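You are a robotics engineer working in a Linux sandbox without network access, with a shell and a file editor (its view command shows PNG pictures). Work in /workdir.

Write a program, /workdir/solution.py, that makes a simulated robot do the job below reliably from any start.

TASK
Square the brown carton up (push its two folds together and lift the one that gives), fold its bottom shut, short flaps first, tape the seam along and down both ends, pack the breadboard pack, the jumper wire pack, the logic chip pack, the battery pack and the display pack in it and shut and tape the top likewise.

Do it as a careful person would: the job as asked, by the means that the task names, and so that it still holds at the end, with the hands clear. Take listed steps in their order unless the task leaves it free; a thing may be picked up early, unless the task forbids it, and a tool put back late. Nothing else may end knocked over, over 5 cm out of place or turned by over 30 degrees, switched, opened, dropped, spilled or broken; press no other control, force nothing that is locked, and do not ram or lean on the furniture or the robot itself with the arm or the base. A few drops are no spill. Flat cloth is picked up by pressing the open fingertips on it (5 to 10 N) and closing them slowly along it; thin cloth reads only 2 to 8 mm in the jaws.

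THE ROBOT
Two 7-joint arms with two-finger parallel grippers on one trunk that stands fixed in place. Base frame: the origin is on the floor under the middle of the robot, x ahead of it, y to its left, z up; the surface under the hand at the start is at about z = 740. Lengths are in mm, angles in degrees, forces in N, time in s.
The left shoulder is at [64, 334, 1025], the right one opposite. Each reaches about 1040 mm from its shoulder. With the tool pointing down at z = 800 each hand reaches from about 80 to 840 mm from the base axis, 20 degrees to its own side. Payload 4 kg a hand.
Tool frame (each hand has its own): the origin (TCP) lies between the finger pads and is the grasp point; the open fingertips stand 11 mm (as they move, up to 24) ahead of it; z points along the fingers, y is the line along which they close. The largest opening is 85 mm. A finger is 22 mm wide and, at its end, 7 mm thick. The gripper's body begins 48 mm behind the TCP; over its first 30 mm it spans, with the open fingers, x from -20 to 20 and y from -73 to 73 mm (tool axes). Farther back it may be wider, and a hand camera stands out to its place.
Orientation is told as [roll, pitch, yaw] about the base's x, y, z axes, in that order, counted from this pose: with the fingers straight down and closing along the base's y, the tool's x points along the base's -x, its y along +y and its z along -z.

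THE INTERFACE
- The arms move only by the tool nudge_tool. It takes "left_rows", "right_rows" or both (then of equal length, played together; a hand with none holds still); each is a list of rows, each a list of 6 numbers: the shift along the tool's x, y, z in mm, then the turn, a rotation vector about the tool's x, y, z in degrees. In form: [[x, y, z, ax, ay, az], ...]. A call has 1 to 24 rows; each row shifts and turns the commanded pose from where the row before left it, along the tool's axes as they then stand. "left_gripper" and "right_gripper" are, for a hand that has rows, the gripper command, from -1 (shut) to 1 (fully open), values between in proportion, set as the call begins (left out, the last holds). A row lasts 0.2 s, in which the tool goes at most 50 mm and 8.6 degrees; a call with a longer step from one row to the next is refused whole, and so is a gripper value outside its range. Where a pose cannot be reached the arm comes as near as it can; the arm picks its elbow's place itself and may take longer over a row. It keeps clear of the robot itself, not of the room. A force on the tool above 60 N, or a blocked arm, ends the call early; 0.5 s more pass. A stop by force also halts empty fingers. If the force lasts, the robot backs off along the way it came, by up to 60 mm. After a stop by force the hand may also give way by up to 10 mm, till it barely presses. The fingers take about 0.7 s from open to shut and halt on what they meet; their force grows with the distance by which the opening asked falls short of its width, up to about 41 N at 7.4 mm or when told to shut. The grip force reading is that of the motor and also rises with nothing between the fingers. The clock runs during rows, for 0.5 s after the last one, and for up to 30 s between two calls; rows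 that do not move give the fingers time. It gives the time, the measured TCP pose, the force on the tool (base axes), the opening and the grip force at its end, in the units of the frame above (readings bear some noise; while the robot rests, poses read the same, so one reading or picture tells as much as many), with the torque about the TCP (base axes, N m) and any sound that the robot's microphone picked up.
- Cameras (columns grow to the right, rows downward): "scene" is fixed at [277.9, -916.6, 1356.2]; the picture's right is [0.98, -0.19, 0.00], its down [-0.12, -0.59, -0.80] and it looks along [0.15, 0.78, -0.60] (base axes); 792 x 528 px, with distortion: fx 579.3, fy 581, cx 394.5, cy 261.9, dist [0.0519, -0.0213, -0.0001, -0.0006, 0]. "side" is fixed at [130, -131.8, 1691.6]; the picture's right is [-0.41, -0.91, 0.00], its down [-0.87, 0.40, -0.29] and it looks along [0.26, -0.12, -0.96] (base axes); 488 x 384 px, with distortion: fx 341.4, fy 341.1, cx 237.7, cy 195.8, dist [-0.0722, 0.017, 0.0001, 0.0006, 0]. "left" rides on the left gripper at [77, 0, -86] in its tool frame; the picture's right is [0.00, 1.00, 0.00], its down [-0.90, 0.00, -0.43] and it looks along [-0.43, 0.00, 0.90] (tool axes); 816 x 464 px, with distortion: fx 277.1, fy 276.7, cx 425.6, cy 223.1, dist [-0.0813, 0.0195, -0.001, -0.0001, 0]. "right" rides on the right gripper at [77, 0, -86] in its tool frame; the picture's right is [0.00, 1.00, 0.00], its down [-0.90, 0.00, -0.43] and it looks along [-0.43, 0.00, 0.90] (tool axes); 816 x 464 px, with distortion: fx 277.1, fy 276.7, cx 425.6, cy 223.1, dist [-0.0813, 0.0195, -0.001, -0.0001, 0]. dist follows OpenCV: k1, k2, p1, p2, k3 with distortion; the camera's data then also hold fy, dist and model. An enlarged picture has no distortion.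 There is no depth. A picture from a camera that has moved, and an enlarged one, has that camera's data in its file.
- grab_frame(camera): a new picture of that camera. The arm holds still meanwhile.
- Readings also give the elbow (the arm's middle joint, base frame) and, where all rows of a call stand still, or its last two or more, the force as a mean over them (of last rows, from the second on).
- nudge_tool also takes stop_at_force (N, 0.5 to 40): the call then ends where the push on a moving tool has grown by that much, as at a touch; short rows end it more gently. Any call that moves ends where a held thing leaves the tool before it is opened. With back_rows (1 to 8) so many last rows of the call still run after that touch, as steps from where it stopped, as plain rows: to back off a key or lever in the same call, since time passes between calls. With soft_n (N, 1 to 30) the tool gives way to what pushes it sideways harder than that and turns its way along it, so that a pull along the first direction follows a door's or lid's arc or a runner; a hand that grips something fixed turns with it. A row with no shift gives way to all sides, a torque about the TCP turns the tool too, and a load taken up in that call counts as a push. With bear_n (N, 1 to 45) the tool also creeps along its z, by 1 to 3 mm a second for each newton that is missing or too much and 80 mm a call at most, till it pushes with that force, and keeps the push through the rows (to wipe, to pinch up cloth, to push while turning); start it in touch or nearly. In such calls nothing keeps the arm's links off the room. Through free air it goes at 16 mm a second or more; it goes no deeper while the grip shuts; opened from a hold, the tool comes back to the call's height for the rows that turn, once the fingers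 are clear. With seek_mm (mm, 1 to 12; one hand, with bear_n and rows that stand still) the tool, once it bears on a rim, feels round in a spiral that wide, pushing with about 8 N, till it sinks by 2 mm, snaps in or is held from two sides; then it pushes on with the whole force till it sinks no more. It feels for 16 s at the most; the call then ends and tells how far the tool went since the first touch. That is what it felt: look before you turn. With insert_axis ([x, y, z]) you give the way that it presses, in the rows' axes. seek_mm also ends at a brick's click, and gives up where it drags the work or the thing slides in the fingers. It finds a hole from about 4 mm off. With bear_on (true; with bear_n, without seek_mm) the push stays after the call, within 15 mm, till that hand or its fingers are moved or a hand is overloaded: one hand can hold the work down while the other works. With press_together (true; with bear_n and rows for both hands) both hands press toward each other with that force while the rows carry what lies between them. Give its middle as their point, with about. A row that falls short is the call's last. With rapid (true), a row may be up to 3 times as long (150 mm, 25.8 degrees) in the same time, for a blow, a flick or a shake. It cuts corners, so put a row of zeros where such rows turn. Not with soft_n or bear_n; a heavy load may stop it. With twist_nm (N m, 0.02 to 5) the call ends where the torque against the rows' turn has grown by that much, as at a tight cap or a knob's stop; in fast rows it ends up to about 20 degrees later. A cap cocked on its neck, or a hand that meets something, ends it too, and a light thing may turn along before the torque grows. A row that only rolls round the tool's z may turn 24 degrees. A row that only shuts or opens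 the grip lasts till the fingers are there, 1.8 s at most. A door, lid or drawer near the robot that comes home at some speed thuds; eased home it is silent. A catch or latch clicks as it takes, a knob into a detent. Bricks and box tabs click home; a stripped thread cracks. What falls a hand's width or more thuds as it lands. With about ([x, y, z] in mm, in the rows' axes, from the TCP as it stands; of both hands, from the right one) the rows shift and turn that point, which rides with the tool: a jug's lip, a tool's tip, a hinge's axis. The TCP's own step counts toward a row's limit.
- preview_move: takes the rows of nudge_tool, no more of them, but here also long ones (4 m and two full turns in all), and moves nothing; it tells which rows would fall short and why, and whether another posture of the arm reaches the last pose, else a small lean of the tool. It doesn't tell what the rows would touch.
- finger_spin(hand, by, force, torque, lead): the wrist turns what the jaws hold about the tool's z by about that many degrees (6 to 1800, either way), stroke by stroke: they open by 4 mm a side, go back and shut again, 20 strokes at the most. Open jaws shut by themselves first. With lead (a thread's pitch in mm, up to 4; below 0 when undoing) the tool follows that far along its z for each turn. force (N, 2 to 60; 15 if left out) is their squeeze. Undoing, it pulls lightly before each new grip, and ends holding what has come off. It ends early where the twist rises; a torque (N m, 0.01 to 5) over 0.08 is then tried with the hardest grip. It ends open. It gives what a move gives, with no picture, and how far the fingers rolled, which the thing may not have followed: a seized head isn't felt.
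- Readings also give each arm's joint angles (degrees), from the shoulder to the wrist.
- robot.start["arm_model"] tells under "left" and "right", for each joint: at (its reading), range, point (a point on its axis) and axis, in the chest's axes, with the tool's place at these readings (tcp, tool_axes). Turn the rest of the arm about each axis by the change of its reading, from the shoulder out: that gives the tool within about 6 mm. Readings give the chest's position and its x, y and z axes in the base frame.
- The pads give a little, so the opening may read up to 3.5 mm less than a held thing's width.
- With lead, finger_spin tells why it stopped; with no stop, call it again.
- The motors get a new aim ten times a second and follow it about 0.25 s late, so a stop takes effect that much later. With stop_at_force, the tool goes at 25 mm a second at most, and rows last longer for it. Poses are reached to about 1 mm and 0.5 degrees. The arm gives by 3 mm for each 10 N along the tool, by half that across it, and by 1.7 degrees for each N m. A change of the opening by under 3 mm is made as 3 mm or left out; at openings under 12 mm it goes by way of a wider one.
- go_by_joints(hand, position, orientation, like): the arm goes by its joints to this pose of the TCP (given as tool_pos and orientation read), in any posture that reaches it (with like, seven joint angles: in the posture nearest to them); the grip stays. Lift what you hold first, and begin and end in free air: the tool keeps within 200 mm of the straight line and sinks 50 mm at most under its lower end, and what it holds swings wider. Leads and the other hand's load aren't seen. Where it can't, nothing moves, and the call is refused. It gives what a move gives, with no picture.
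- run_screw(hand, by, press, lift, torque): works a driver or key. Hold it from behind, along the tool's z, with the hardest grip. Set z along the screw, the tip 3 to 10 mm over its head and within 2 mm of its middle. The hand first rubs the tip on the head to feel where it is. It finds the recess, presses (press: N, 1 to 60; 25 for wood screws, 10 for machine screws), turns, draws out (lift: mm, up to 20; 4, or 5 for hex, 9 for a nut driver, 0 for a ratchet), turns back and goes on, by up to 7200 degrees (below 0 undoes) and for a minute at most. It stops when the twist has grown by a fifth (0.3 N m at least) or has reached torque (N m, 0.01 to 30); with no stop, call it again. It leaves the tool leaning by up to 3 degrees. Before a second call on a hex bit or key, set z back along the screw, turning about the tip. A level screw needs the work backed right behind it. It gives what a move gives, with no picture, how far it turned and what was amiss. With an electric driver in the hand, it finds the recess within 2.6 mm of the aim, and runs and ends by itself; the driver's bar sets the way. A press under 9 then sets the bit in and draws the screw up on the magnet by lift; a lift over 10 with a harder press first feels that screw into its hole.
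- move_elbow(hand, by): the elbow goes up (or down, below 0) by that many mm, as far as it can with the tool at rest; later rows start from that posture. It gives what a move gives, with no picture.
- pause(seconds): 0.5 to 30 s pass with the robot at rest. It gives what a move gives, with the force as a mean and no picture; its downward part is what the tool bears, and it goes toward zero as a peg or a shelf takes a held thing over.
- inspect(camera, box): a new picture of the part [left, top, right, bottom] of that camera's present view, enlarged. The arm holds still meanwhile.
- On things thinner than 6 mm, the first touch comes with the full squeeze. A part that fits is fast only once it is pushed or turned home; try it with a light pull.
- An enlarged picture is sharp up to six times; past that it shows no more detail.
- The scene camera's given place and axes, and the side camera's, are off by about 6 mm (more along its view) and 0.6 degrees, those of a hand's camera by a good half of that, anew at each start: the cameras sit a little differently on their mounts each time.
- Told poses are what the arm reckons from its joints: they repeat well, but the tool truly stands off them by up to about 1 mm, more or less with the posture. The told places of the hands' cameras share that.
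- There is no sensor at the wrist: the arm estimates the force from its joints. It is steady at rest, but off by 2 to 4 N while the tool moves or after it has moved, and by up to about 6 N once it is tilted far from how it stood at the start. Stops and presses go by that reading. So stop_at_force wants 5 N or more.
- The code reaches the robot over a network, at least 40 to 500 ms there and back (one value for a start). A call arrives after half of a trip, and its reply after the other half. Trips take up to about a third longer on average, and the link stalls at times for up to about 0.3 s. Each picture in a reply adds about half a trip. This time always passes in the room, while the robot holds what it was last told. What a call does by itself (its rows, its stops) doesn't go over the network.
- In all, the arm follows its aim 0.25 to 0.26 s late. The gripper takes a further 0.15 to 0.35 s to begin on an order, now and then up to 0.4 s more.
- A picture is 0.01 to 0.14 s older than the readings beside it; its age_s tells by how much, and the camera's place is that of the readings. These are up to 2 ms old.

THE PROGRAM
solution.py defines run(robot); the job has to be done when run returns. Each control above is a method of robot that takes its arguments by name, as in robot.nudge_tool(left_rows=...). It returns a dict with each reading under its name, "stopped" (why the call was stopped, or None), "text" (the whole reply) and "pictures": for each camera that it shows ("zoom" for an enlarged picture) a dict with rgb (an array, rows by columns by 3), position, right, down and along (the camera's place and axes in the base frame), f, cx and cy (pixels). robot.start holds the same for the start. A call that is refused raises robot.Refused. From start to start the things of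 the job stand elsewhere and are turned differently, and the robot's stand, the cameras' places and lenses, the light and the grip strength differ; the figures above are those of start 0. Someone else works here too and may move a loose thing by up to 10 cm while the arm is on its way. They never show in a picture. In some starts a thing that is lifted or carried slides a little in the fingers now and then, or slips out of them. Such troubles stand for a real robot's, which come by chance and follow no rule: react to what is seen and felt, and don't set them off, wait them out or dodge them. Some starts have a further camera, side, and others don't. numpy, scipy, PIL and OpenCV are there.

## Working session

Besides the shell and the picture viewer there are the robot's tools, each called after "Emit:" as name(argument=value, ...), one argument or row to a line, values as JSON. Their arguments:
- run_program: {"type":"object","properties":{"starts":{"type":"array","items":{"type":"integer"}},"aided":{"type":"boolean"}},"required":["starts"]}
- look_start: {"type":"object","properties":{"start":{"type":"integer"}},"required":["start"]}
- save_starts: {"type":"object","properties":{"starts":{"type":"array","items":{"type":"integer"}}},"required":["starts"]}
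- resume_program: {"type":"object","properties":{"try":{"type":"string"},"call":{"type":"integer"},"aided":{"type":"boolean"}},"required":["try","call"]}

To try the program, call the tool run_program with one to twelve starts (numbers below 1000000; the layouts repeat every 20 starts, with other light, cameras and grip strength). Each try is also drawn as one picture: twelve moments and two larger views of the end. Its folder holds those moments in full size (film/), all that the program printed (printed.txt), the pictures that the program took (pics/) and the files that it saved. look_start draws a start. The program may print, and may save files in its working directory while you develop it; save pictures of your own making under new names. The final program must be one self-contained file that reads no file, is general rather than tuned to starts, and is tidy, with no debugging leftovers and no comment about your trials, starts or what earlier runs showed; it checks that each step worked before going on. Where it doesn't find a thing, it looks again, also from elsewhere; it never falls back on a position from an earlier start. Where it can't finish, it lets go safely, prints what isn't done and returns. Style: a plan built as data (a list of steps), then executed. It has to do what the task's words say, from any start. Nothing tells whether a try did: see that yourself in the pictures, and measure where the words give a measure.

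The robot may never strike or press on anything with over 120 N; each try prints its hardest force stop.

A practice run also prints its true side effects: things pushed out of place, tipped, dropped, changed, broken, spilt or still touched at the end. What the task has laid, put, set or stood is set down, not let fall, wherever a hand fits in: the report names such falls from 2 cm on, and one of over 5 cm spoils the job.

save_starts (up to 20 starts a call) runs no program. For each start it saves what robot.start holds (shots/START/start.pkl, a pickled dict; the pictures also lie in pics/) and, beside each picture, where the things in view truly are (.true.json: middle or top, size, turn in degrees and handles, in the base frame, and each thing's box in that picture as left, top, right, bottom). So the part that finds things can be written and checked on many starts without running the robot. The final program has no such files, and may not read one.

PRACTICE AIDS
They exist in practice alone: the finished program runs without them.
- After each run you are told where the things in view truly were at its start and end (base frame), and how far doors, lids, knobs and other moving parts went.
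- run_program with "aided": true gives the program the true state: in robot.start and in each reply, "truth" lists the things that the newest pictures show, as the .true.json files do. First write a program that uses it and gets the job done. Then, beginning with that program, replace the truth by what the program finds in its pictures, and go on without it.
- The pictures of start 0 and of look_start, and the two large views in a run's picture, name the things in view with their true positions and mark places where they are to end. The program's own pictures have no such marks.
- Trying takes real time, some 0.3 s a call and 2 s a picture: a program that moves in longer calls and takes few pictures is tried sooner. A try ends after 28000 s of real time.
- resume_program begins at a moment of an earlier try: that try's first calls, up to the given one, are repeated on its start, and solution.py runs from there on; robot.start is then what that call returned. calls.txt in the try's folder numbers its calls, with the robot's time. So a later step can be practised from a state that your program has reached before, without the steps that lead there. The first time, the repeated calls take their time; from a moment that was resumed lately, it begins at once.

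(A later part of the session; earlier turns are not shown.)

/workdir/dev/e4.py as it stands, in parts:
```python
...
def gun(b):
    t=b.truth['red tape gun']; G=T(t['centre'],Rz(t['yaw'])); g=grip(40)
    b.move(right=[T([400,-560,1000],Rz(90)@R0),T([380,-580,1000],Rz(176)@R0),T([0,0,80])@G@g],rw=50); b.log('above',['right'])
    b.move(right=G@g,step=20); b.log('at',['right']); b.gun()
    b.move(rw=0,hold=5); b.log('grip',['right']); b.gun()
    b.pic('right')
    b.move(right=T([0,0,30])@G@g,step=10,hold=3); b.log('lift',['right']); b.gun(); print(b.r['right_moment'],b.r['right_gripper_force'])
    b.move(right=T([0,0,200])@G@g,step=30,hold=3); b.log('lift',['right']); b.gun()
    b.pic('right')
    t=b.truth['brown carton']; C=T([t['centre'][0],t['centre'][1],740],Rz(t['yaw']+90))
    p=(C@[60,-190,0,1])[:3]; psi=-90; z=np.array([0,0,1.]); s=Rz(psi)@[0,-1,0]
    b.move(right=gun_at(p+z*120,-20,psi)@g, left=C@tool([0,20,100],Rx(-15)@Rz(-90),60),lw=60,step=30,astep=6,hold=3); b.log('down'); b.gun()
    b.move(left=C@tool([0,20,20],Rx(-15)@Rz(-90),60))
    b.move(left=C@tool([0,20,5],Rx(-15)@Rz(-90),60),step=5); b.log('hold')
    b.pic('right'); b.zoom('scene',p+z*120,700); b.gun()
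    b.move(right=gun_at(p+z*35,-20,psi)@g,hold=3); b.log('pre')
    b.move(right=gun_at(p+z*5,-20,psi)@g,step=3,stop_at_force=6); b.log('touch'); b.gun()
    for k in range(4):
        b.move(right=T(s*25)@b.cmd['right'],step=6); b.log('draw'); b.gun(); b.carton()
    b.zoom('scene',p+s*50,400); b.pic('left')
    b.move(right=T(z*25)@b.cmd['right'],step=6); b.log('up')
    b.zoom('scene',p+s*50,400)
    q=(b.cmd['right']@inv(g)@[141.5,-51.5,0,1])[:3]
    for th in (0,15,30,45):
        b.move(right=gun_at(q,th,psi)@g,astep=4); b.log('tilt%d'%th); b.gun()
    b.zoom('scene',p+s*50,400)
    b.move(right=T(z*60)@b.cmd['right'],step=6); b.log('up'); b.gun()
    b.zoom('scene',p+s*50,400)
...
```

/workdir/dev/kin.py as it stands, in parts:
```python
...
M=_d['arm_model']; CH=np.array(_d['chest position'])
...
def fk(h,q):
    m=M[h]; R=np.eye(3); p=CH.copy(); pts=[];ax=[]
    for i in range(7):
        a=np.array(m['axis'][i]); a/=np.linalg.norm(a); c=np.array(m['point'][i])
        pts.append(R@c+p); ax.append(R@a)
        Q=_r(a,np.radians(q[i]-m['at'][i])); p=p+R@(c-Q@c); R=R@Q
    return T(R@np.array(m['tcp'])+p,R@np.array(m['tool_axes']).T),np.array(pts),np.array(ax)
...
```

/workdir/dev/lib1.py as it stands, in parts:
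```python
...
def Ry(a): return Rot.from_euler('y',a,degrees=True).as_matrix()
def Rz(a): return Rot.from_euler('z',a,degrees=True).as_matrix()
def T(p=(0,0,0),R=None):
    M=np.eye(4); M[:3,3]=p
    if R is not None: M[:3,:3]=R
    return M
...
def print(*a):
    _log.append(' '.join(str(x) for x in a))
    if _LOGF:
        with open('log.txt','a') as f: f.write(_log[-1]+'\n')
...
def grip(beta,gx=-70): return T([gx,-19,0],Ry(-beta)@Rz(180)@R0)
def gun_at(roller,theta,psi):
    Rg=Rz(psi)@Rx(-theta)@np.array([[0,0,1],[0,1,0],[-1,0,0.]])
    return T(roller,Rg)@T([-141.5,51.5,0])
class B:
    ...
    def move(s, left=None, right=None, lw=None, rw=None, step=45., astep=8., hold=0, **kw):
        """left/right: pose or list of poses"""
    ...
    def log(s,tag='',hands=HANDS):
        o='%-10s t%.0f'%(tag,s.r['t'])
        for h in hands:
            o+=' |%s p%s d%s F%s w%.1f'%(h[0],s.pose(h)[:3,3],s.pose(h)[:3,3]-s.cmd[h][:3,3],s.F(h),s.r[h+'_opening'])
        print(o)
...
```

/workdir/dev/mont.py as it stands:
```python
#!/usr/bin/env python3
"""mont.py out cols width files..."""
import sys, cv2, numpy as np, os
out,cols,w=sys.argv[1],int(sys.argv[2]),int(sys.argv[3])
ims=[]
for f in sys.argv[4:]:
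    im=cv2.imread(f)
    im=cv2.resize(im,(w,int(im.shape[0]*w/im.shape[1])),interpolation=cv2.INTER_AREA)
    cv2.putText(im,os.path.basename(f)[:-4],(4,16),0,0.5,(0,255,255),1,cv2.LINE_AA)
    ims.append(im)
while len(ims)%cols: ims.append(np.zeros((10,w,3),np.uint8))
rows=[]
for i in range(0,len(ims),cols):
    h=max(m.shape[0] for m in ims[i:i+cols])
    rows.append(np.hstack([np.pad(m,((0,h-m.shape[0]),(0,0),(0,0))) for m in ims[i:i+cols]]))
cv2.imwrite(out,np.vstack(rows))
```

```bash
cd /workdir; cat > dev/kin2.py <<'E'
import numpy as np
from lib1 import *
from builtins import print
import kin
L1,L2,L3=421.,314.5,309.5
SH={'left':np.array([60,330,1025.]),'right':np.array([60,-330,1025.])}
SG={'left':np.array([-1,1,1,1,1,1,1]),'right':np.array([1,1,-1,1,-1,1,-1])}
LIM=kin.LIM
def chain(h,q):
    q=np.array(q)*SG[h]; return Rz(q[0])@Ry(q[1])@Rz(q[2])@Ry(q[3])@Rz(q[4])@Ry(q[5])@Rz(q[6])
RT={h:chain(h,kin.M[h]['at']).T@np.array(kin.M[h]['tool_axes']).T for h in SH}
RT={h:np.round(RT[h]) for h in RT}
SW=np.radians(np.arange(-120,121,5.))
def wrap(a): return (a+180)%360-180
def sols(h,P):
    """array [swivel, flip(2), 7], elbow positions; None if out of reach"""
    W=P[:3,3]-L3*P[:3,2]; d=W-SH[h]; D=np.linalg.norm(d)
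    c4=(D*D-L1*L1-L2*L2)/(2*L1*L2)
    if abs(c4)>1: return None
    q4=np.degrees(np.arccos(c4)); n=d/D; up=np.array([0,0,1.])-n*n[2]; up/=np.linalg.norm(up); sd=np.cross(n,up)
    a=(L1*L1-L2*L2+D*D)/(2*D); r=np.sqrt(L1*L1-a*a)
    E=a*n+r*(np.cos(SW)[:,None]*up+np.sin(SW)[:,None]*sd); u=E/L1; f=(d-E)/L2
    y=np.cross(u,f); y/=np.linalg.norm(y,axis=1,keepdims=True)
    q1=np.arctan2(u[:,1],u[:,0]); q2=np.arccos(u[:,2]); y2=np.stack([-np.sin(q1),np.cos(q1),0*q1],1)
    q3=np.arctan2(np.sum(np.cross(y2,y)*u,1),np.sum(y2*y,1))
    R4=np.stack([np.cross(y,f),y,f],2); Mx=np.transpose(R4,(0,2,1))@(P[:3,:3]@RT[h].T)
    q6=np.arccos(np.clip(Mx[:,2,2],-1,1)); q5=np.arctan2(Mx[:,1,2],Mx[:,0,2]); q7=np.arctan2(Mx[:,2,1],-Mx[:,2,0])
    Q=np.degrees(np.stack([q1,q2,q3,0*q1+np.radians(q4),q5,q6,q7],1))
    Q2=Q.copy(); Q2[:,4]+=180; Q2[:,5]*=-1; Q2[:,6]+=180
    return wrap(np.stack([Q,Q2],1)*SG[h]),E+SH[h],W
def margin(h,P,flip=None,roll=True):
    s=sols(h,P)
    if s is None: return -99,None
    Q,E,W=s; m=np.minimum(Q-LIM[:,0],LIM[:,1]-Q)
    if not roll: m=m[:,:,:6]
    m=m.min(2); m=np.minimum(m,((E[:,2]-860)/5)[:,None])
    if flip is not None: m[:,1-flip]=-99
    i=np.unravel_index(m.argmax(),m.shape); return m[i],Q[i]
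if __name__=='__main__':
    print(RT)
    for h in SH: print(margin(h,kin.fk(h,kin.M[h]['at'])[0]))
E
./py dev/kin2.py; cat > /tmp/a.py <<'E'
from kin2 import *
z=np.array([0,0,1])
for th in ((10,-25,-60),(10,10,10),(10,35,55)):
 print('thetas',th)
 for beta in (0,30,45,60):
  for c in ([400,-250,0],[500,-250,0]):
    o=[]
    for psi in range(0,360,30):
        c=np.array(c); s=Rz(psi)@[0,-1,0]; g=grip(beta); H=835
        P=[gun_at(c-117*s+z*(H-45),th[0],psi)@g,gun_at(c-100*s+z*(H+12),th[1],psi)@g,gun_at(c+100*s+z*(H+12),th[1],psi)@g,gun_at(c+117*s+z*(H-45),th[2],psi)@g]
        o.append(min(margin('right',p,roll=False)[0] for p in P))
    print('  beta %2d x %d'%(beta,c[0]),' '.join('%4d'%v for v in o))
E
./py /tmp/a.py
```

```text
{'left': array([[-1., -0.,  0.],
       [ 0., -1.,  0.],
       [ 0.,  0.,  1.]]), 'right': array([[-1.,  0., -0.],
       [-0., -1., -0.],
       [-0., -0.,  1.]])}
(np.float64(49.4562421109994), array([ 32.8,  25.3, -20.7,  88.9,   9.4,  67.5, 124.6]))
(np.float64(32.38294835164561), array([  28.6,   19.6,   66.6,   87.6,  -18. ,   84.6, -141.6]))
thetas (10, -25, -60)
  beta  0 x 400  -23  -99  -99  -99    2  -99  -99  -99  -25    2   18   -8
  beta  0 x 500  -99  -99  -99  -99    7  -29  -20  -28  -27    9  -99  -99
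  beta 30 x 400  -24  -99  -99  -99  -99  -25   -9   -8  -14   -7   15   -4
  beta 30 x 500  -99  -99  -99  -99  -99  -16    0    0  -99   -9  -99  -99
  beta 45 x 400  -16  -99  -99  -99  -99  -10    3    2   -4   -9   16    2
  beta 45 x 500  -99  -99  -99  -99  -99  -99   14   13  -18  -19  -99  -99
  beta 60 x 400   -5  -99  -99  -99  -99  -99   16   15    6   -9   13   11
  beta 60 x 500  -99  -99  -99  -99  -99  -99   28   26   -3  -29  -99  -99
thetas (10, 10, 10)
  beta  0 x 400  -26  -23   -6   27    2  -99  -99  -99   -4   23   18   -7
  beta  0 x 500  -99  -99  -14   25    7  -29  -16  -17    9   35  -99  -99
  beta 30 x 400  -17  -13    3   26    0  -25  -13  -16    3   26   13   -8
  beta 30 x 500  -99  -31    0   33    4  -16   -1   -1   18   25  -99  -99
  beta 45 x 400   -7   -2   11   23    0  -10   -1   -1   11   29   11   -3
  beta 45 x 500  -99  -14   10   31    6   -2   10   11   26   17  -99  -99
  beta 60 x 400    4   10   22   18    2    1   11   12   20   27   12    3
  beta 60 x 500  -15    3   21   27   10   10   24   25   35    8  -99  -99
thetas (10, 35, 55)
  beta  0 x 400  -26  -24  -10   21   -2  -99  -99  -17   12   39    8  -99
  beta  0 x 500  -99  -99  -13   29   -1  -99  -21   -2   27   17  -99  -99
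  beta 30 x 400  -99  -16    5   21   -8  -99  -21    4   30   10  -99  -99
  beta 30 x 500  -99  -33    6   24  -12  -24   -6   17   33  -99  -99  -99
  beta 45 x 400  -99   -6   16   12  -19  -99   -5   16   29  -99  -99  -99
  beta 45 x 500  -99  -16   17   18  -12  -23    7   31    3  -99  -99  -99
  beta 60 x 400  -19    6   27    0  -99  -28    7   29   12  -99  -99  -99
  beta 60 x 500  -99    1   30    6  -23  -10   20   35  -99  -99  -99  -99
```

```bash
cd /workdir; python3 - <<'E'
s=open('dev/e4.py').read()
s=s.replace("g=grip(40)","g=grip(35)").replace("p=(C@[60,-190,0,1])[:3]; psi=-90","p=(C@[85,-200,0,1])[:3]; psi=-110")
s=s.replace(",-20,psi)",",0,psi)")
s=s.replace("""    b.move(right=T(z*25)@b.cmd['right'],step=6); b.log('up')
""","""    b.move(right=T(z*25+s*60)@b.cmd['right'],step=6); b.log('up')
""").replace("for th in (0,15,30,45):","for th in (20,35,45,55,62):").replace("[0,20,100]","[0,50,100]").replace("[0,20,20]","[0,50,20]").replace("[0,20,5]","[0,50,5]")
s=s.replace("T(z*60)@b.cmd['right']","T(z*40+s*30)@b.cmd['right']")
open('dev/e4.py','w').write(s)
E
cat dev/lib1.py dev/e4.py > solution.py
```

```text
(no output)
```

Emit:
run_program(
  starts=[6,7],
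  aided=true,
)

```text
start 6: the program ran to its end; ended at 42 s after 35 calls; force stops 0; side effects: none; picture: runs/005_start6/film.png
truly, at the start (base frame, mm): brown carton middle [434.0, -194.0, 742.0], turned -108.0 degrees; breadboard pack middle [388.0, 134.0, 753.0], turned -96.0 degrees; brown carton inside top [396.0, -181.0, 818.0], turned -108.0 degrees; jumper wire pack middle [370.0, 51.0, 758.0], turned -96.0 degrees; logic chip pack middle [503.0, 125.0, 756.0], turned -96.0 degrees; battery pack middle [473.0, 44.0, 757.0], turned -96.0 degrees; display pack middle [564.0, 35.0, 755.0], turned -96.0 degrees; brown carton back top flap middle [466.0, -363.0, 751.0], turned to 0.0 degrees (shut 90.0, open 0.0); brown carton right top flap middle [453.0, -390.0, 744.0], turned to -0.0 degrees (shut 90.0, open 0.0); brown carton back wall middle [386.0, -336.0, 751.0], turned to 178.0 degrees (shut 90.0, open 0.0); brown carton front top flap middle [513.0, -220.0, 742.0], turned to 0.0 degrees (shut 90.0, open 0.0); orange resistor module middle [578.0, 298.0, 767.0], turned -90.0 degrees; red tape gun middle [523.0, -579.0, 769.0], turned -5.0 degrees; brown carton left top flap middle [519.0, -191.0, 748.0], turned to 0.0 degrees (shut 90.0, open 0.0); black goods tray middle [464.0, 87.0, 746.0], turned -96.0 degrees; brown carton back bottom flap middle [307.0, -310.0, 751.0], turned to 0.0 degrees (shut 90.0, open 0.0)
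truly, at the end (base frame, mm): brown carton middle [434.0, -194.0, 742.0], turned -108.0 degrees; breadboard pack middle [388.0, 134.0, 753.0], turned -96.0 degrees; brown carton inside top [396.0, -181.0, 818.0], turned -108.0 degrees; jumper wire pack middle [370.0, 51.0, 758.0], turned -96.0 degrees; logic chip pack middle [503.0, 125.0, 756.0], turned -96.0 degrees; battery pack middle [473.0, 44.0, 757.0], turned -96.0 degrees; display pack middle [564.0, 35.0, 755.0], turned -96.0 degrees; black goods tray middle [464.0, 87.0, 746.0], turned -96.0 degrees; brown carton left wall middle [443.0, -165.0, 748.0], turned to 2.0 degrees (shut 90.0, open 0.0); brown carton left bottom flap middle [367.0, -140.0, 748.0], turned to 0.0 degrees (shut 90.0, open 0.0); brown carton left top flap middle [519.0, -191.0, 748.0], turned to 0.0 degrees (shut 90.0, open 0.0); brown carton front bottom flap middle [354.0, -168.0, 742.0], turned to 0.0 degrees (shut 90.0, open 0.0); brown carton back top flap middle [466.0, -363.0, 751.0], turned to 0.0 degrees (shut 90.0, open 0.0); brown carton back wall middle [386.0, -336.0, 751.0], turned to 178.0 degrees (shut 90.0, open 0.0); brown carton right top flap middle [453.0, -390.0, 744.0], turned to -0.0 degrees (shut 90.0, open 0.0); brown carton front top flap middle [513.0, -220.0, 742.0], turned to 0.0 degrees (shut 90.0, open 0.0)
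truly, parts that move: brown carton back top flap turns from 90 (shut) to 0 (open) degrees: 0 at the start, 0 to 0 on the way, 0 at the end; brown carton right top flap turns from 90 (shut) to 0 (open) degrees: -0 at the start, -0 to -0 on the way, -0 at the end; brown carton back wall turns from 90 (shut) to 0 (open) degrees: 178 at the start, 178 to 178 on the way, 178 at the end; brown carton front top flap turns from 90 (shut) to 0 (open) degrees: 0 at the start, 0 to 0 on the way, 0 at the end; brown carton left top flap turns from 90 (shut) to 0 (open) degrees: 0 at the start, 0 to 0 on the way, 0 at the end; brown carton back bottom flap turns from 90 (shut) to 0 (open) degrees: 0 at the start, 0 to 0 on the way, 0 at the end; brown carton left wall turns from 90 (shut) to 0 (open) degrees: 2 at the start, 2 to 2 on the way, 2 at the end; brown carton left bottom flap turns from 90 (shut) to 0 (open) degrees: 0 at the start, 0 to 0 on the way, 0 at the end

start 7: the program ran to its end; ended at 56 s after 32 calls; force stops 0; side effects: parcel left is still touched; tape gun is still touched; picture: runs/005_start7/film.png
truly, at the start (base frame, mm): brown carton middle [386.0, -276.0, 742.0], turned -84.0 degrees; breadboard pack middle [463.0, 83.0, 753.0], turned 170.0 degrees; brown carton inside top [347.0, -280.0, 818.0], turned -84.0 degrees; jumper wire pack middle [381.0, 107.0, 758.0], turned 170.0 degrees; logic chip pack middle [446.0, -30.0, 756.0], turned 170.0 degrees; battery pack middle [366.0, 5.0, 757.0], turned 170.0 degrees; display pack middle [351.0, -84.0, 755.0], turned 170.0 degrees; black goods tray middle [410.0, 11.0, 746.0], turned 170.0 degrees; brown carton back top flap middle [485.0, -417.0, 751.0], turned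 to 0.0 degrees (shut 90.0, open 0.0); orange resistor module middle [528.0, 198.0, 767.0], turned -90.0 degrees; brown carton back wall middle [401.0, -425.0, 751.0], turned to 178.0 degrees (shut 90.0, open 0.0); brown carton right wall middle [404.0, -455.0, 744.0], turned to 2.0 degrees (shut 90.0, open 0.0); red tape gun middle [435.0, -593.0, 769.0], turned 2.0 degrees; brown carton left wall middle [383.0, -246.0, 748.0], turned to 2.0 degrees (shut 90.0, open 0.0); link module middle [579.0, 198.0, 767.0], turned -90.0 degrees; brown carton left top flap middle [463.0, -238.0, 748.0], turned to 0.0 degrees (shut 90.0, open 0.0)
truly, at the end (base frame, mm): brown carton middle [386.0, -276.0, 742.0], turned -84.0 degrees; breadboard pack middle [463.0, 83.0, 753.0], turned 170.0 degrees; brown carton inside top [347.0, -280.0, 818.0], turned -84.0 degrees; jumper wire pack middle [381.0, 107.0, 758.0], turned 170.0 degrees; logic chip pack middle [446.0, -30.0, 756.0], turned 170.0 degrees; battery pack middle [366.0, 5.0, 757.0], turned 170.0 degrees; display pack middle [351.0, -84.0, 755.0], turned 170.0 degrees; brown carton left wall middle [384.0, -246.0, 748.0], turned to 2.0 degrees (shut 90.0, open 0.0); brown carton left bottom flap middle [304.0, -254.0, 748.0], turned to 0.0 degrees (shut 90.0, open 0.0); brown carton left top flap middle [463.0, -238.0, 748.0], turned to 0.0 degrees (shut 90.0, open 0.0); red tape gun middle [452.0, -448.0, 853.0], turned 156.0 degrees; brown carton front bottom flap middle [303.0, -284.0, 742.0], turned to 0.0 degrees (shut 90.0, open 0.0); brown carton front top flap middle [470.0, -268.0, 742.0], turned to 0.1 degrees (shut 90.0, open 0.0); brown carton right top flap middle [483.0, -447.0, 744.0], turned to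 0.1 degrees (shut 90.0, open 0.0); brown carton back top flap middle [484.0, -417.0, 751.0], turned to 0.3 degrees (shut 90.0, open 0.0); brown carton right wall middle [404.0, -455.0, 744.0], turned to 2.0 degrees (shut 90.0, open 0.0)
truly, parts that move: brown carton back top flap turns from 90 (shut) to 0 (open) degrees: 0 at the start, 0 to 0.5 on the way, 0.3 at the end; brown carton back wall turns from 90 (shut) to 0 (open) degrees: 178 at the start, 178 to 178 on the way, 178 at the end; brown carton right wall turns from 90 (shut) to 0 (open) degrees: 2 at the start, 2 to 2 on the way, 2 at the end; brown carton left wall turns from 90 (shut) to 0 (open) degrees: 2 at the start, 2 to 2 on the way, 2 at the end; brown carton left top flap turns from 90 (shut) to 0 (open) degrees: 0 at the start, 0 to 0 on the way, 0 at the end; brown carton right bottom flap turns from 90 (shut) to 0 (open) degrees: -0 at the start, -0 to -0 on the way, -0 at the end; brown carton back bottom flap turns from 90 (shut) to 0 (open) degrees: 0 at the start, 0 to 0 on the way, 0 at the end; brown carton front bottom flap turns from 90 (shut) to 0 (open) degrees: 0 at the start, 0 to 0 on the way, 0 at the end
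```

```bash
cd /workdir; ls runs; cat runs/*_start6/log.txt | cut -c1-170
```

```text
002_start0
003_start0
004_start4
005_start6
005_start7
  TXT left hand out of reach, approached as far as the arm can: row 12 (row 12: joint 7 at its end (1 is at the shoulder); short by 4.0 mm and 2.0 degrees)
  OFF left [ 28.8  -7.3 -45.4  -8.3   5.6 -22.5]
  OFF right [-25.7 -23.6  -0.7   1.4   1.5  14.5]
above      t4 |l p[484.4 -15.1 973.5] d[ 8.9 51.  16.3] F[2.2 0.2 1.7] w44.4 |r p[ 376.5 -447.4  967.3] d[30.2 16.6  5.2] F[ 0.2 -0.8  0.5] w44.1
  TXT left hand out of reach, approached as far as the arm can: row 3 (row 3: joint 7 at its end (1 is at the shoulder); short by 17.0 mm and 0.0 degrees)
  OFF left [ -48.9  -17.9 -147.4   -8.3    6.2  -23. ]
  OFF right [ -43.2  -21.  -111.3    1.2    1.7   14.3]
down       t5 |l p[476.2  -6.1 909.5] d[  0.7  60.  144.3] F[ 1.8 -1.   0.6] w44.4 |r p[ 373.4 -448.4  882.2] d[ 27.1  15.6 117.1] F[-0.1 -1.2  1.9] w44.1
       C[434.0, -194.0, 742.0] yaw-108.0 tilt0 bbf=0 btf=0 bw=178 lbf=0 ltf=0 lw=2 rtf=0
  OFF left [ -47.8  -13.8 -146.8   -8.3    6.2  -23. ]
  OFF right [ -42.6  -24.5 -112.3    1.4    1.8   14.3]
near       t6 |l p[476.5 -18.4 908.4] d[  4.7  59.2 143.2] F[ 2.2 -0.5  0.2] w44.4 |r p[ 380.2 -438.8  883.1] d[ 30.2  13.8 118. ] F[-1.5 -1.6  0.3] w44.1
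       C[434.0, -194.0, 742.0] yaw-108.0 tilt0 bbf=0 btf=0 bw=178 lbf=0 ltf=0 lw=2 rtf=0
  OFF right [ -42.7  -25.  -112.3    1.4    1.8   14.3]
push-266   t7 |l p[476.4 -18.4 908.1] d[  4.6  59.2 142.9] F[ 2.2 -0.5  0.2] w44.4 |r p[ 381.3 -437.   883.1] d[ 30.7  13.7 118. ] F[-0.5 -1.5  1. ] w44.1
       C[434.0, -194.0, 742.0] yaw-108.0 tilt0 bbf=0 btf=0 bw=178 lbf=0 ltf=0 lw=2 rtf=0
  OFF right [ -43.2  -25.4 -112.3    1.4    1.8   14.3]
push-264   t8 |l p[476.4 -18.4 908.2] d[  4.6  59.2 143. ] F[ 2.3 -0.4  0.3] w44.4 |r p[ 382.5 -434.7  883.2] d[ 31.3  14.1 118.1] F[-0.5 -0.3  1. ] w44.1
       C[434.0, -194.0, 742.0] yaw-108.0 tilt0 bbf=0 btf=0 bw=178 lbf=0 ltf=0 lw=2 rtf=0
  OFF right [ -42.6  -25.7 -112.2    1.4    1.8   14.3]
push-262   t9 |l p[476.4 -18.4 908.2] d[  4.6  59.2 143. ] F[ 2.3 -0.4  0.2] w44.4 |r p[ 383.2 -433.4  883. ] d[ 31.4  13.5 117.9] F[-0.9 -1.5  0. ] w44.1
       C[434.0, -194.0, 742.0] yaw-108.0 tilt0 bbf=0 btf=0 bw=178 lbf=0 ltf=0 lw=2 rtf=0
  OFF right [ -42.4  -27.  -112.3    1.4    1.8   14.3]
push-260   t10 |l p[476.4 -18.4 908.2] d[  4.6  59.2 143. ] F[ 2.3 -0.5  0.3] w44.4 |r p[ 385.  -432.2  883.1] d[ 32.5  12.8 118. ] F[-0.7 -2.1  0.5] w44.1
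       C[434.0, -194.0, 742.0] yaw-108.0 tilt0 bbf=0 btf=0 bw=178 lbf=0 ltf=0 lw=2 rtf=0
  OFF right [ -42.4  -27.1 -112.2    1.4    1.8   14.3]
push-258   t11 |l p[476.4 -18.4 908.2] d[  4.6  59.2 143. ] F[ 2.3 -0.3  0.3] w44.4 |r p[ 385.7 -430.3  883. ] d[ 32.6  12.8 117.9] F[-1.1 -2.   0.3] w44.1
       C[434.0, -194.0, 742.0] yaw-108.0 tilt0 bbf=0 btf=0 bw=178 lbf=0 ltf=0 lw=2 rtf=0
  OFF right [ -42.6  -27.6 -112.5    1.4    1.7   14.3]
push-256   t11 |l p[476.4 -18.4 908.2] d[  4.6  59.2 143. ] F[ 2.3 -0.5  0.3] w44.4 |r p[ 386.9 -428.4  883.3] d[ 33.2  12.8 118.2] F[-0.6 -1.8  1.1] w44.1
       C[434.0, -194.0, 742.0] yaw-108.0 tilt0 bbf=0 btf=0 bw=178 lbf=0 ltf=0 lw=2 rtf=0
  OFF right [ -42.6  -28.1 -112.3    1.4    1.8   14.3]
push-254   t12 |l p[476.4 -18.4 908.2] d[  4.6  59.2 143. ] F[ 2.2 -0.4  0.3] w44.4 |r p[ 388.  -426.6  883.1] d[ 33.7  12.7 118. ] F[-0.4 -2.3  1.5] w44.1
       C[434.0, -194.0, 742.0] yaw-108.0 tilt0 bbf=0 btf=0 bw=178 lbf=0 ltf=0 lw=2 rtf=0
  OFF right [ -42.1  -27.8 -112.3    1.4    1.8   14.3]
push-252   t13 |l p[476.4 -18.4 908.2] d[  4.6  59.2 143. ] F[ 2.2 -0.5  0.4] w44.4 |r p[ 388.1 -425.1  883. ] d[ 33.2  12.3 117.9] F[-0.6 -1.7  0.9] w44.1
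       C[434.0, -194.0, 742.0] yaw-108.0 tilt0 bbf=0 btf=0 bw=178 lbf=0 ltf=0 lw=2 rtf=0
  OFF right [ -42.2  -28.7 -111.3    1.4    1.8   14.3]
push-250   t14 |l p[476.4 -18.4 908.2] d[  4.6  59.2 143. ] F[ 2.2 -0.5  0.3] w44.4 |r p[ 389.7 -423.2  882.1] d[ 34.2  12.3 117. ] F[-0.4 -1.2  1. ] w44.1
       C[434.0, -194.0, 742.0] yaw-108.0 tilt0 bbf=0 btf=0 bw=178 lbf=0 ltf=0 lw=2 rtf=0
  OFF right [ -41.8  -29.7 -111.8    1.4    1.8   14.3]
push-248   t15 |l p[476.4 -18.4 908.2] d[  4.6  59.2 143. ] F[ 2.5 -0.5  0.3] w44.4 |r p[ 391.1 -422.1  882.5] d[ 34.9  11.5 117.4] F[-0.9 -1.8  1.3] w44.1
       C[434.0, -194.0, 742.0] yaw-108.0 tilt0 bbf=0 btf=0 bw=178 lbf=0 ltf=0 lw=2 rtf=0
  OFF right [ -41.9  -30.1 -112.     1.4    1.8   14.3]
push-246   t16 |l p[476.4 -18.4 908.2] d[  4.6  59.2 143. ] F[ 2.4 -0.4  0.2] w44.4 |r p[ 392.2 -420.2  882.7] d[ 35.4  11.5 117.6] F[-0.3 -0.6 -0.6] w44.1
       C[434.0, -194.0, 742.0] yaw-108.0 tilt0 bbf=0 btf=0 bw=178 lbf=0 ltf=0 lw=2 rtf=0
  OFF right [ -42.   -30.1 -111.6    1.4    1.8   14.3]
push-244   t16 |l p[476.4 -18.4 908.2] d[  4.6  59.2 143. ] F[ 2.4 -0.4  0.2] w44.4 |r p[ 392.8 -418.2  882.3] d[ 35.4  11.6 117.2] F[-0.4 -1.5 -0.1] w44.1
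       C[434.0, -194.0, 742.0] yaw-108.0 tilt0 bbf=0 btf=0 bw=178 lbf=0 ltf=0 lw=2 rtf=0
  OFF right [ -42.4  -31.1 -111.8    1.4    1.8   14.3]
push-242   t17 |l p[476.4 -18.4 908.2] d[  4.6  59.2 143. ] F[ 2.4 -0.5  0.3] w44.4 |r p[ 394.5 -416.2  882.6] d[ 36.5  11.7 117.5] F[-0.9 -1.  -0.9] w44.1
       C[434.0, -194.0, 742.0] yaw-108.0 tilt0 bbf=0 btf=0 bw=178 lbf=0 ltf=0 lw=2 rtf=0
  OFF right [ -42.4  -31.4 -112.4    1.5    1.8   14.3]
arc4       t18 |l p[476.4 -18.4 908.2] d[  4.6  59.2 143. ] F[ 2.3 -0.5  0.2] w44.4 |r p[ 394.9 -416.1  891.6] d[ 36.8  11.4 118. ] F[-0.8 -0.6 -1. ] w44.1
       C[434.0, -194.0, 742.0] yaw-108.0 tilt0 bbf=0 btf=0 bw=178 lbf=0 lw=2 rbf=0 rtf=0 rw=2
  OFF right [ -42.8  -32.2 -112.     1.4    1.7   14.3]
arc8       t20 |l p[476.4 -18.4 908.2] d[  4.6  59.2 143. ] F[ 2.4 -0.4  0.2] w44.4 |r p[ 396.1 -414.8  899.7] d[ 37.6  11.7 117.7] F[-0.9  0.2 -1.3] w44.1
       C[434.0, -194.0, 742.0] yaw-108.0 tilt0 bbf=0 btf=0 bw=178 lbf=0 lw=2 rbf=0 rtf=0 rw=2
  OFF right [ -42.8  -33.1 -111.2    1.4    1.7   14.3]
arc15      t21 |l p[476.4 -18.4 908.2] d[  4.6  59.2 143. ] F[ 2.2 -0.4  0.1] w44.4 |r p[ 398.1 -411.5  913.4] d[ 38.5  11.5 117. ] F[-1.2 -1.1 -0.2] w44.1
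       C[434.0, -194.0, 742.0] yaw-108.0 tilt0 bbf=0 btf=0 bw=178 lbf=0 lw=2 rbf=0 rtf=0 rw=2
  OFF right [ -42.8  -35.2 -111.5    1.5    1.8   14.3]
arc22      t22 |l p[476.4 -18.4 908.2] d[  4.6  59.2 143. ] F[ 2.4 -0.4  0.1] w44.4 |r p[ 401.9 -406.7  928.5] d[ 40.5  10.8 117.2] F[-0.2 -0.8 -1.1] w44.1
       C[434.0, -194.0, 742.0] yaw-108.0 tilt0 bbf=0 btf=0 bw=178 lbf=0 lw=2 rbf=0 rtf=0 rw=2
  OFF right [ -42.8  -37.6 -111.3    1.4    1.8   14.3]
arc30      t23 |l p[476.4 -18.4 908.2] d[  4.6  59.2 143. ] F[ 2.4 -0.7  0.1] w44.4 |r p[ 407.  -398.7  947.2] d[ 42.8  10.1 117.1] F[-1.  -0.7 -1.1] w44.1
       C[434.0, -194.0, 742.0] yaw-108.0 tilt0 bbf=0 btf=0 bw=178 lbf=0 lw=2 rbf=0 rtf=0 rw=2
  OFF right [ -43.4  -43.9 -110.3    1.4    1.7   14.3]
arc45      t25 |l p[476.4 -18.4 908.2] d[  4.6  59.2 143. ] F[ 2.5 -0.6  0. ] w44.4 |r p[ 420.6 -377.2  977.3] d[ 49.    8.9 116.1] F[-1.2 -1.1 -0.9] w44.1
       C[434.0, -194.0, 742.0] yaw-108.0 tilt0 btf=0 bw=178 fbf=0 lbf=0 ltf=0 lw=2 rtf=0 rw=2
  OFF right [ -42.2  -52.3 -109.2    1.4    1.8   14.3]
arc60      t26 |l p[476.4 -18.4 908.2] d[  4.6  59.2 143. ] F[ 2.3 -0.8  0.1] w44.4 |r p[ 437.9 -351.2  999.9] d[ 56.7   5.3 114.9] F[-1.4 -1.4  0.5] w44.1
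       C[434.0, -194.0, 742.0] yaw-108.0 tilt0 btf=0 bw=178 fbf=0 lbf=0 ltf=0 lw=2 rtf=0 rw=2
  OFF right [ -41.6  -62.2 -107.9    1.4    1.8   14.3]
arc75      t28 |l p[476.4 -18.4 908.2] d[  4.6  59.2 143. ] F[ 2.4 -0.4  0. ] w44.4 |r p[ 458.4 -320.2 1013.5] d[ 66.    1.9 113.5] F[ 0.1 -1.  -0.6] w44.1
       C[434.0, -194.0, 742.0] yaw-108.0 tilt0 btf=0 bw=178 fbf=0 ftf=0 lbf=0 ltf=0 lw=2 rtf=0
  OFF right [ -39.9  -71.1 -107.1    1.4    1.8   14.3]
arc90      t30 |l p[476.4 -18.4 908.3] d[  4.6  59.2 143.1] F[ 2.5 -0.5  0.1] w44.4 |r p[ 478.4 -287.5 1017.5] d[ 74.   -2.3 112.4] F[-0.7 -1.1  1.1] w44.1
       C[434.0, -194.0, 742.0] yaw-108.0 tilt0 btf=0 bw=178 fbf=0 ftf=0 lbf=0 ltf=0 lw=2 rtf=0
  OFF right [ -39.8  -69.4 -107.2    1.4    1.7   14.3]
back10     t31 |l p[476.4 -18.4 908.2] d[  4.6  59.2 143. ] F[ 2.5 -0.6  0.1] w44.4 |r p[ 473.6 -296.6 1016.6] d[ 72.3  -1.9 112.5] F[0.4 0.6 0.9] w44.1
       C[434.0, -194.0, 742.0] yaw-108.0 tilt0 btf=0 bw=178 fbf=0 ftf=0 lbf=0 ltf=0 lw=2 rtf=0
  OFF right [ -40.3  -66.9 -107.6    1.4    1.7   14.3]
back20     t32 |l p[476.4 -18.4 908.2] d[  4.6  59.2 143. ] F[ 2.3 -0.6  0.2] w44.4 |r p[ 468.3 -304.9 1015.1] d[ 70.1  -0.7 113. ] F[-0.8 -0.3  0.6] w44.1
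       C[434.0, -194.0, 742.0] yaw-108.0 tilt0 btf=0 bw=178 fbf=0 ftf=0 lbf=0 ltf=0 lw=2 rtf=0
  OFF right [ -41.4  -61.7 -108.4    1.4    1.7   14.3]
back40     t33 |l p[476.4 -18.5 908.2] d[  4.6  59.1 143. ] F[ 2.5 -0.5  0.1] w44.4 |r p[ 457.5 -321.5 1012.1] d[ 65.5   1.7 114. ] F[-0.1  0.8  0.5] w44.1
       C[434.0, -194.0, 742.0] yaw-108.0 tilt0 btf=0 bw=178 fbf=0 ftf=0 lbf=0 ltf=0 lw=2 rtf=0
  OFF right [ -42.2  -56.  -109.1    1.4    1.7   14.3]
back60     t34 |l p[476.4 -18.4 908.2] d[  4.6  59.2 143. ] F[ 2.5 -0.6  0. ] w44.4 |r p[ 446.1 -338.1 1008.9] d[ 60.3   4.2 114.8] F[-0.5  1.2  1.8] w44.1
       C[434.0, -194.0, 742.0] yaw-108.0 tilt0 btf=0 bw=178 fbf=0 ftf=0 lbf=0 ltf=0 lw=2 rtf=0
  OFF right [ -43.   -48.2 -109.3    1.4    1.7   14.4]
back90     t36 |l p[476.4 -18.5 908.2] d[  4.6  59.1 143. ] F[ 2.5 -0.6  0.1] w44.4 |r p[ 429.6 -363.5 1003.2] d[ 53.    7.3 115.1] F[0.7 0.4 0.6] w44.1
       C[434.0, -194.0, 742.0] yaw-108.0 tilt0 btf=0 bw=178 fbf=0 ftf=0 lbf=0 ltf=0 lw=2 rtf=0
       C[434.0, -194.0, 742.0] yaw-108.0 tilt0 btf=0 bw=178 fbf=0 ftf=0 lbf=0 ltf=0 lw=2 rtf=0
       C[434.0, -194.0, 742.0] yaw-108.0 tilt0 btf=0 bw=178 fbf=0 ftf=0 lbf=0 ltf=0 lw=2 rtf=0
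```

```bash
cd /workdir/runs/005_start7; sed -e "s/'name': 'red tape gun', //; s/'size': \[[^]]*\], //; s/|l p.*|r/|r/" log.txt | grep -v '^ *C\[' | cut -c1-170; cd pics; /workdir/dev/mont.py /workdir/view/a.png 3 600 $(ls *.png | grep -v 000 | tail -9)
```

```text
above      t8 |r p[ 364.8 -615.   849.1] d[-0.9 -0.6  0.1] F[-0.3 -0.8 -2.3] w50.4
at         t10 |r p[ 365.6 -614.3  769. ] d[-0.1  0.1  0. ] F[-0.1  1.5 -2.2] w50.4
      gun {'centre': [435.0, -593.0, 769.0], 'yaw': 2.0, 'tilt': 0, 'foot_top_z': [740.0, 798.0], 'handles': [[342.0, -613.0, 769.0]]} []
grip       t13 |r p[ 365.8 -614.   769.3] d[0.1 0.4 0.3] F[-0.5  1.4 -1.2] w22.0
      gun {'centre': [435.0, -594.0, 769.0], 'yaw': 2.0, 'tilt': 0, 'foot_top_z': [740.0, 798.0], 'handles': [[343.0, -615.0, 769.0]]} []
lift       t15 |r p[ 365.8 -614.3  798.3] d[ 0.1  0.1 -0.7] F[ 0.6 -0.4 -6. ] w22.0
      gun {'centre': [437.0, -595.0, 792.0], 'yaw': 2.0, 'tilt': 6, 'foot_top_z': [747.0, 838.0], 'handles': [[344.0, -615.0, 802.0]]} []
[-0.1, 0.6, 0.05] 33.7
lift       t18 |r p[ 365.  -614.3  968.6] d[-0.7  0.1 -0.4] F[-0.2 -1.1 -6. ] w22.0
      gun {'centre': [436.0, -595.0, 963.0], 'yaw': 2.0, 'tilt': 6, 'foot_top_z': [917.0, 1008.0], 'handles': [[344.0, -615.0, 973.0]]} []
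down       t26 |r p[ 522.3 -477.6 1071.7] d[ 0.3 -0.5  0.2] F[ 0.7 -0.6 -3.9] w22.0
      gun {'centre': [541.0, -478.0, 1000.0], 'yaw': 69.0, 'tilt': 96, 'foot_top_z': [844.0, 1155.0], 'handles': [[521.0, -482.0, 1092.0]]} []
hold       t28 |r p[ 522.2 -477.6 1071.8] d[ 0.2 -0.5  0.3] F[ 0.5 -0.9 -3.8] w22.0
      gun {'centre': [541.0, -478.0, 1000.0], 'yaw': 69.0, 'tilt': 96, 'foot_top_z': [844.0, 1156.0], 'handles': [[521.0, -482.0, 1093.0]]} []
pre        t31 |r p[ 522.2 -477.2  987.3] d[ 0.2 -0.1  0.8] F[ 1.3 -1.7 -4.6] w22.0
  TXT stopped in row 5 (right hand): the force on the tool changed by as much as was asked; the commanded pose now lies on the row's line, as far along as the tool got
  STOP stopped in row 5 (right hand): the force on the tool changed by as much as was asked; the commanded pose now lies on the row's line, as far along as the tool got
touch      t33 |r p[ 522.5 -477.5  978.8] d[0. 0. 0.] F[ 1.  -1.8 -2.9] w22.0
      gun {'centre': [541.0, -478.0, 907.0], 'yaw': 70.0, 'tilt': 96, 'foot_top_z': [751.0, 1062.0], 'handles': [[521.0, -482.0, 999.0]]} []
draw       t35 |r p[ 498.5 -469.   978.7] d[-0.5 -0.1 -0.1] F[ 1.  -1.7 -0.3] w22.0
      gun {'centre': [517.0, -470.0, 907.0], 'yaw': 69.0, 'tilt': 96, 'foot_top_z': [751.0, 1063.0], 'handles': [[497.0, -473.0, 1000.0]]} []
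draw       t37 |r p[ 475.1 -460.2  979.1] d[-0.4  0.2  0.3] F[ 1.1 -2.9 -1.1] w22.0
      gun {'centre': [494.0, -461.0, 907.0], 'yaw': 69.0, 'tilt': 96, 'foot_top_z': [751.0, 1063.0], 'handles': [[474.0, -464.0, 1000.0]]} []
draw       t39 |r p[ 451.9 -451.5  979. ] d[-0.1  0.3  0.2] F[ 0.6 -3.1 -2.1] w22.0
      gun {'centre': [470.0, -452.0, 907.0], 'yaw': 72.0, 'tilt': 96, 'foot_top_z': [751.0, 1063.0], 'handles': [[451.0, -456.0, 1000.0]]} []
draw       t40 |r p[ 428.2 -443.3  978.8] d[-0.3 -0.   0. ] F[ 1.  -2.8 -0.8] w22.0
      gun {'centre': [447.0, -444.0, 907.0], 'yaw': 71.0, 'tilt': 96, 'foot_top_z': [751.0, 1063.0], 'handles': [[427.0, -447.0, 1000.0]]} []
up         t45 |r p[ 371.1 -423.3 1003.3] d[-1.  -0.5 -0.5] F[ 1.8 -2.3 -5.3] w22.0
tilt20     t47 |r p[ 437.6 -445.3  978.3] d[-0.6  0.6 -1.7] F[ 0.6 -1.6 -3.5] w22.0
      gun {'centre': [432.0, -438.0, 905.0], 'yaw': 144.0, 'tilt': 95, 'foot_top_z': [737.0, 1072.0], 'handles': [[443.0, -452.0, 998.0]]} []
tilt35     t49 |r p[ 479.5 -461.4  946. ] d[-1.  -0.1 -1. ] F[ 1.2 -2.1 -2.5] w22.0
      gun {'centre': [457.0, -447.0, 876.0], 'yaw': 150.0, 'tilt': 95, 'foot_top_z': [713.0, 1040.0], 'handles': [[489.0, -469.0, 963.0]]} []
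tilt45     t50 |r p[ 503.  -470.   918.2] d[-0.6 -0.2 -0.7] F[-1.  -3.1 -2.9] w22.0
      gun {'centre': [469.0, -452.0, 854.0], 'yaw': 152.0, 'tilt': 94, 'foot_top_z': [700.0, 1009.0], 'handles': [[516.0, -479.0, 933.0]]} []
tilt55     t52 |r p[ 521.4 -476.7  890.8] d[-0.4 -0.3  3.7] F[ 1.8 -4.5  4.6] w22.0
      gun {'centre': [477.0, -455.0, 835.0], 'yaw': 153.0, 'tilt': 93, 'foot_top_z': [695.0, 975.0], 'handles': [[536.0, -487.0, 902.0]]} []
  OFF right [-6.7  4.3 -2.3 -1.6 -0.5  1.6]
tilt62     t53 |r p[ 535.7 -479.4  870. ] d[4.4 0.4 7. ] F[ 2.9 -3.8 19.2] w23.7
      gun {'centre': [480.0, -456.0, 827.0], 'yaw': 155.0, 'tilt': 89, 'foot_top_z': [710.0, 943.0], 'handles': [[553.0, -489.0, 878.0]]} []
up         t56 |r p[ 502.2 -469.5  902.9] d[-0.9  0.1 -0.1] F[ 1.5 -1.9 -3.6] w22.0
      gun {'centre': [452.0, -448.0, 853.0], 'yaw': 156.0, 'tilt': 91, 'foot_top_z': [726.0, 981.0], 'handles': [[519.0, -479.0, 913.0]]} []
```

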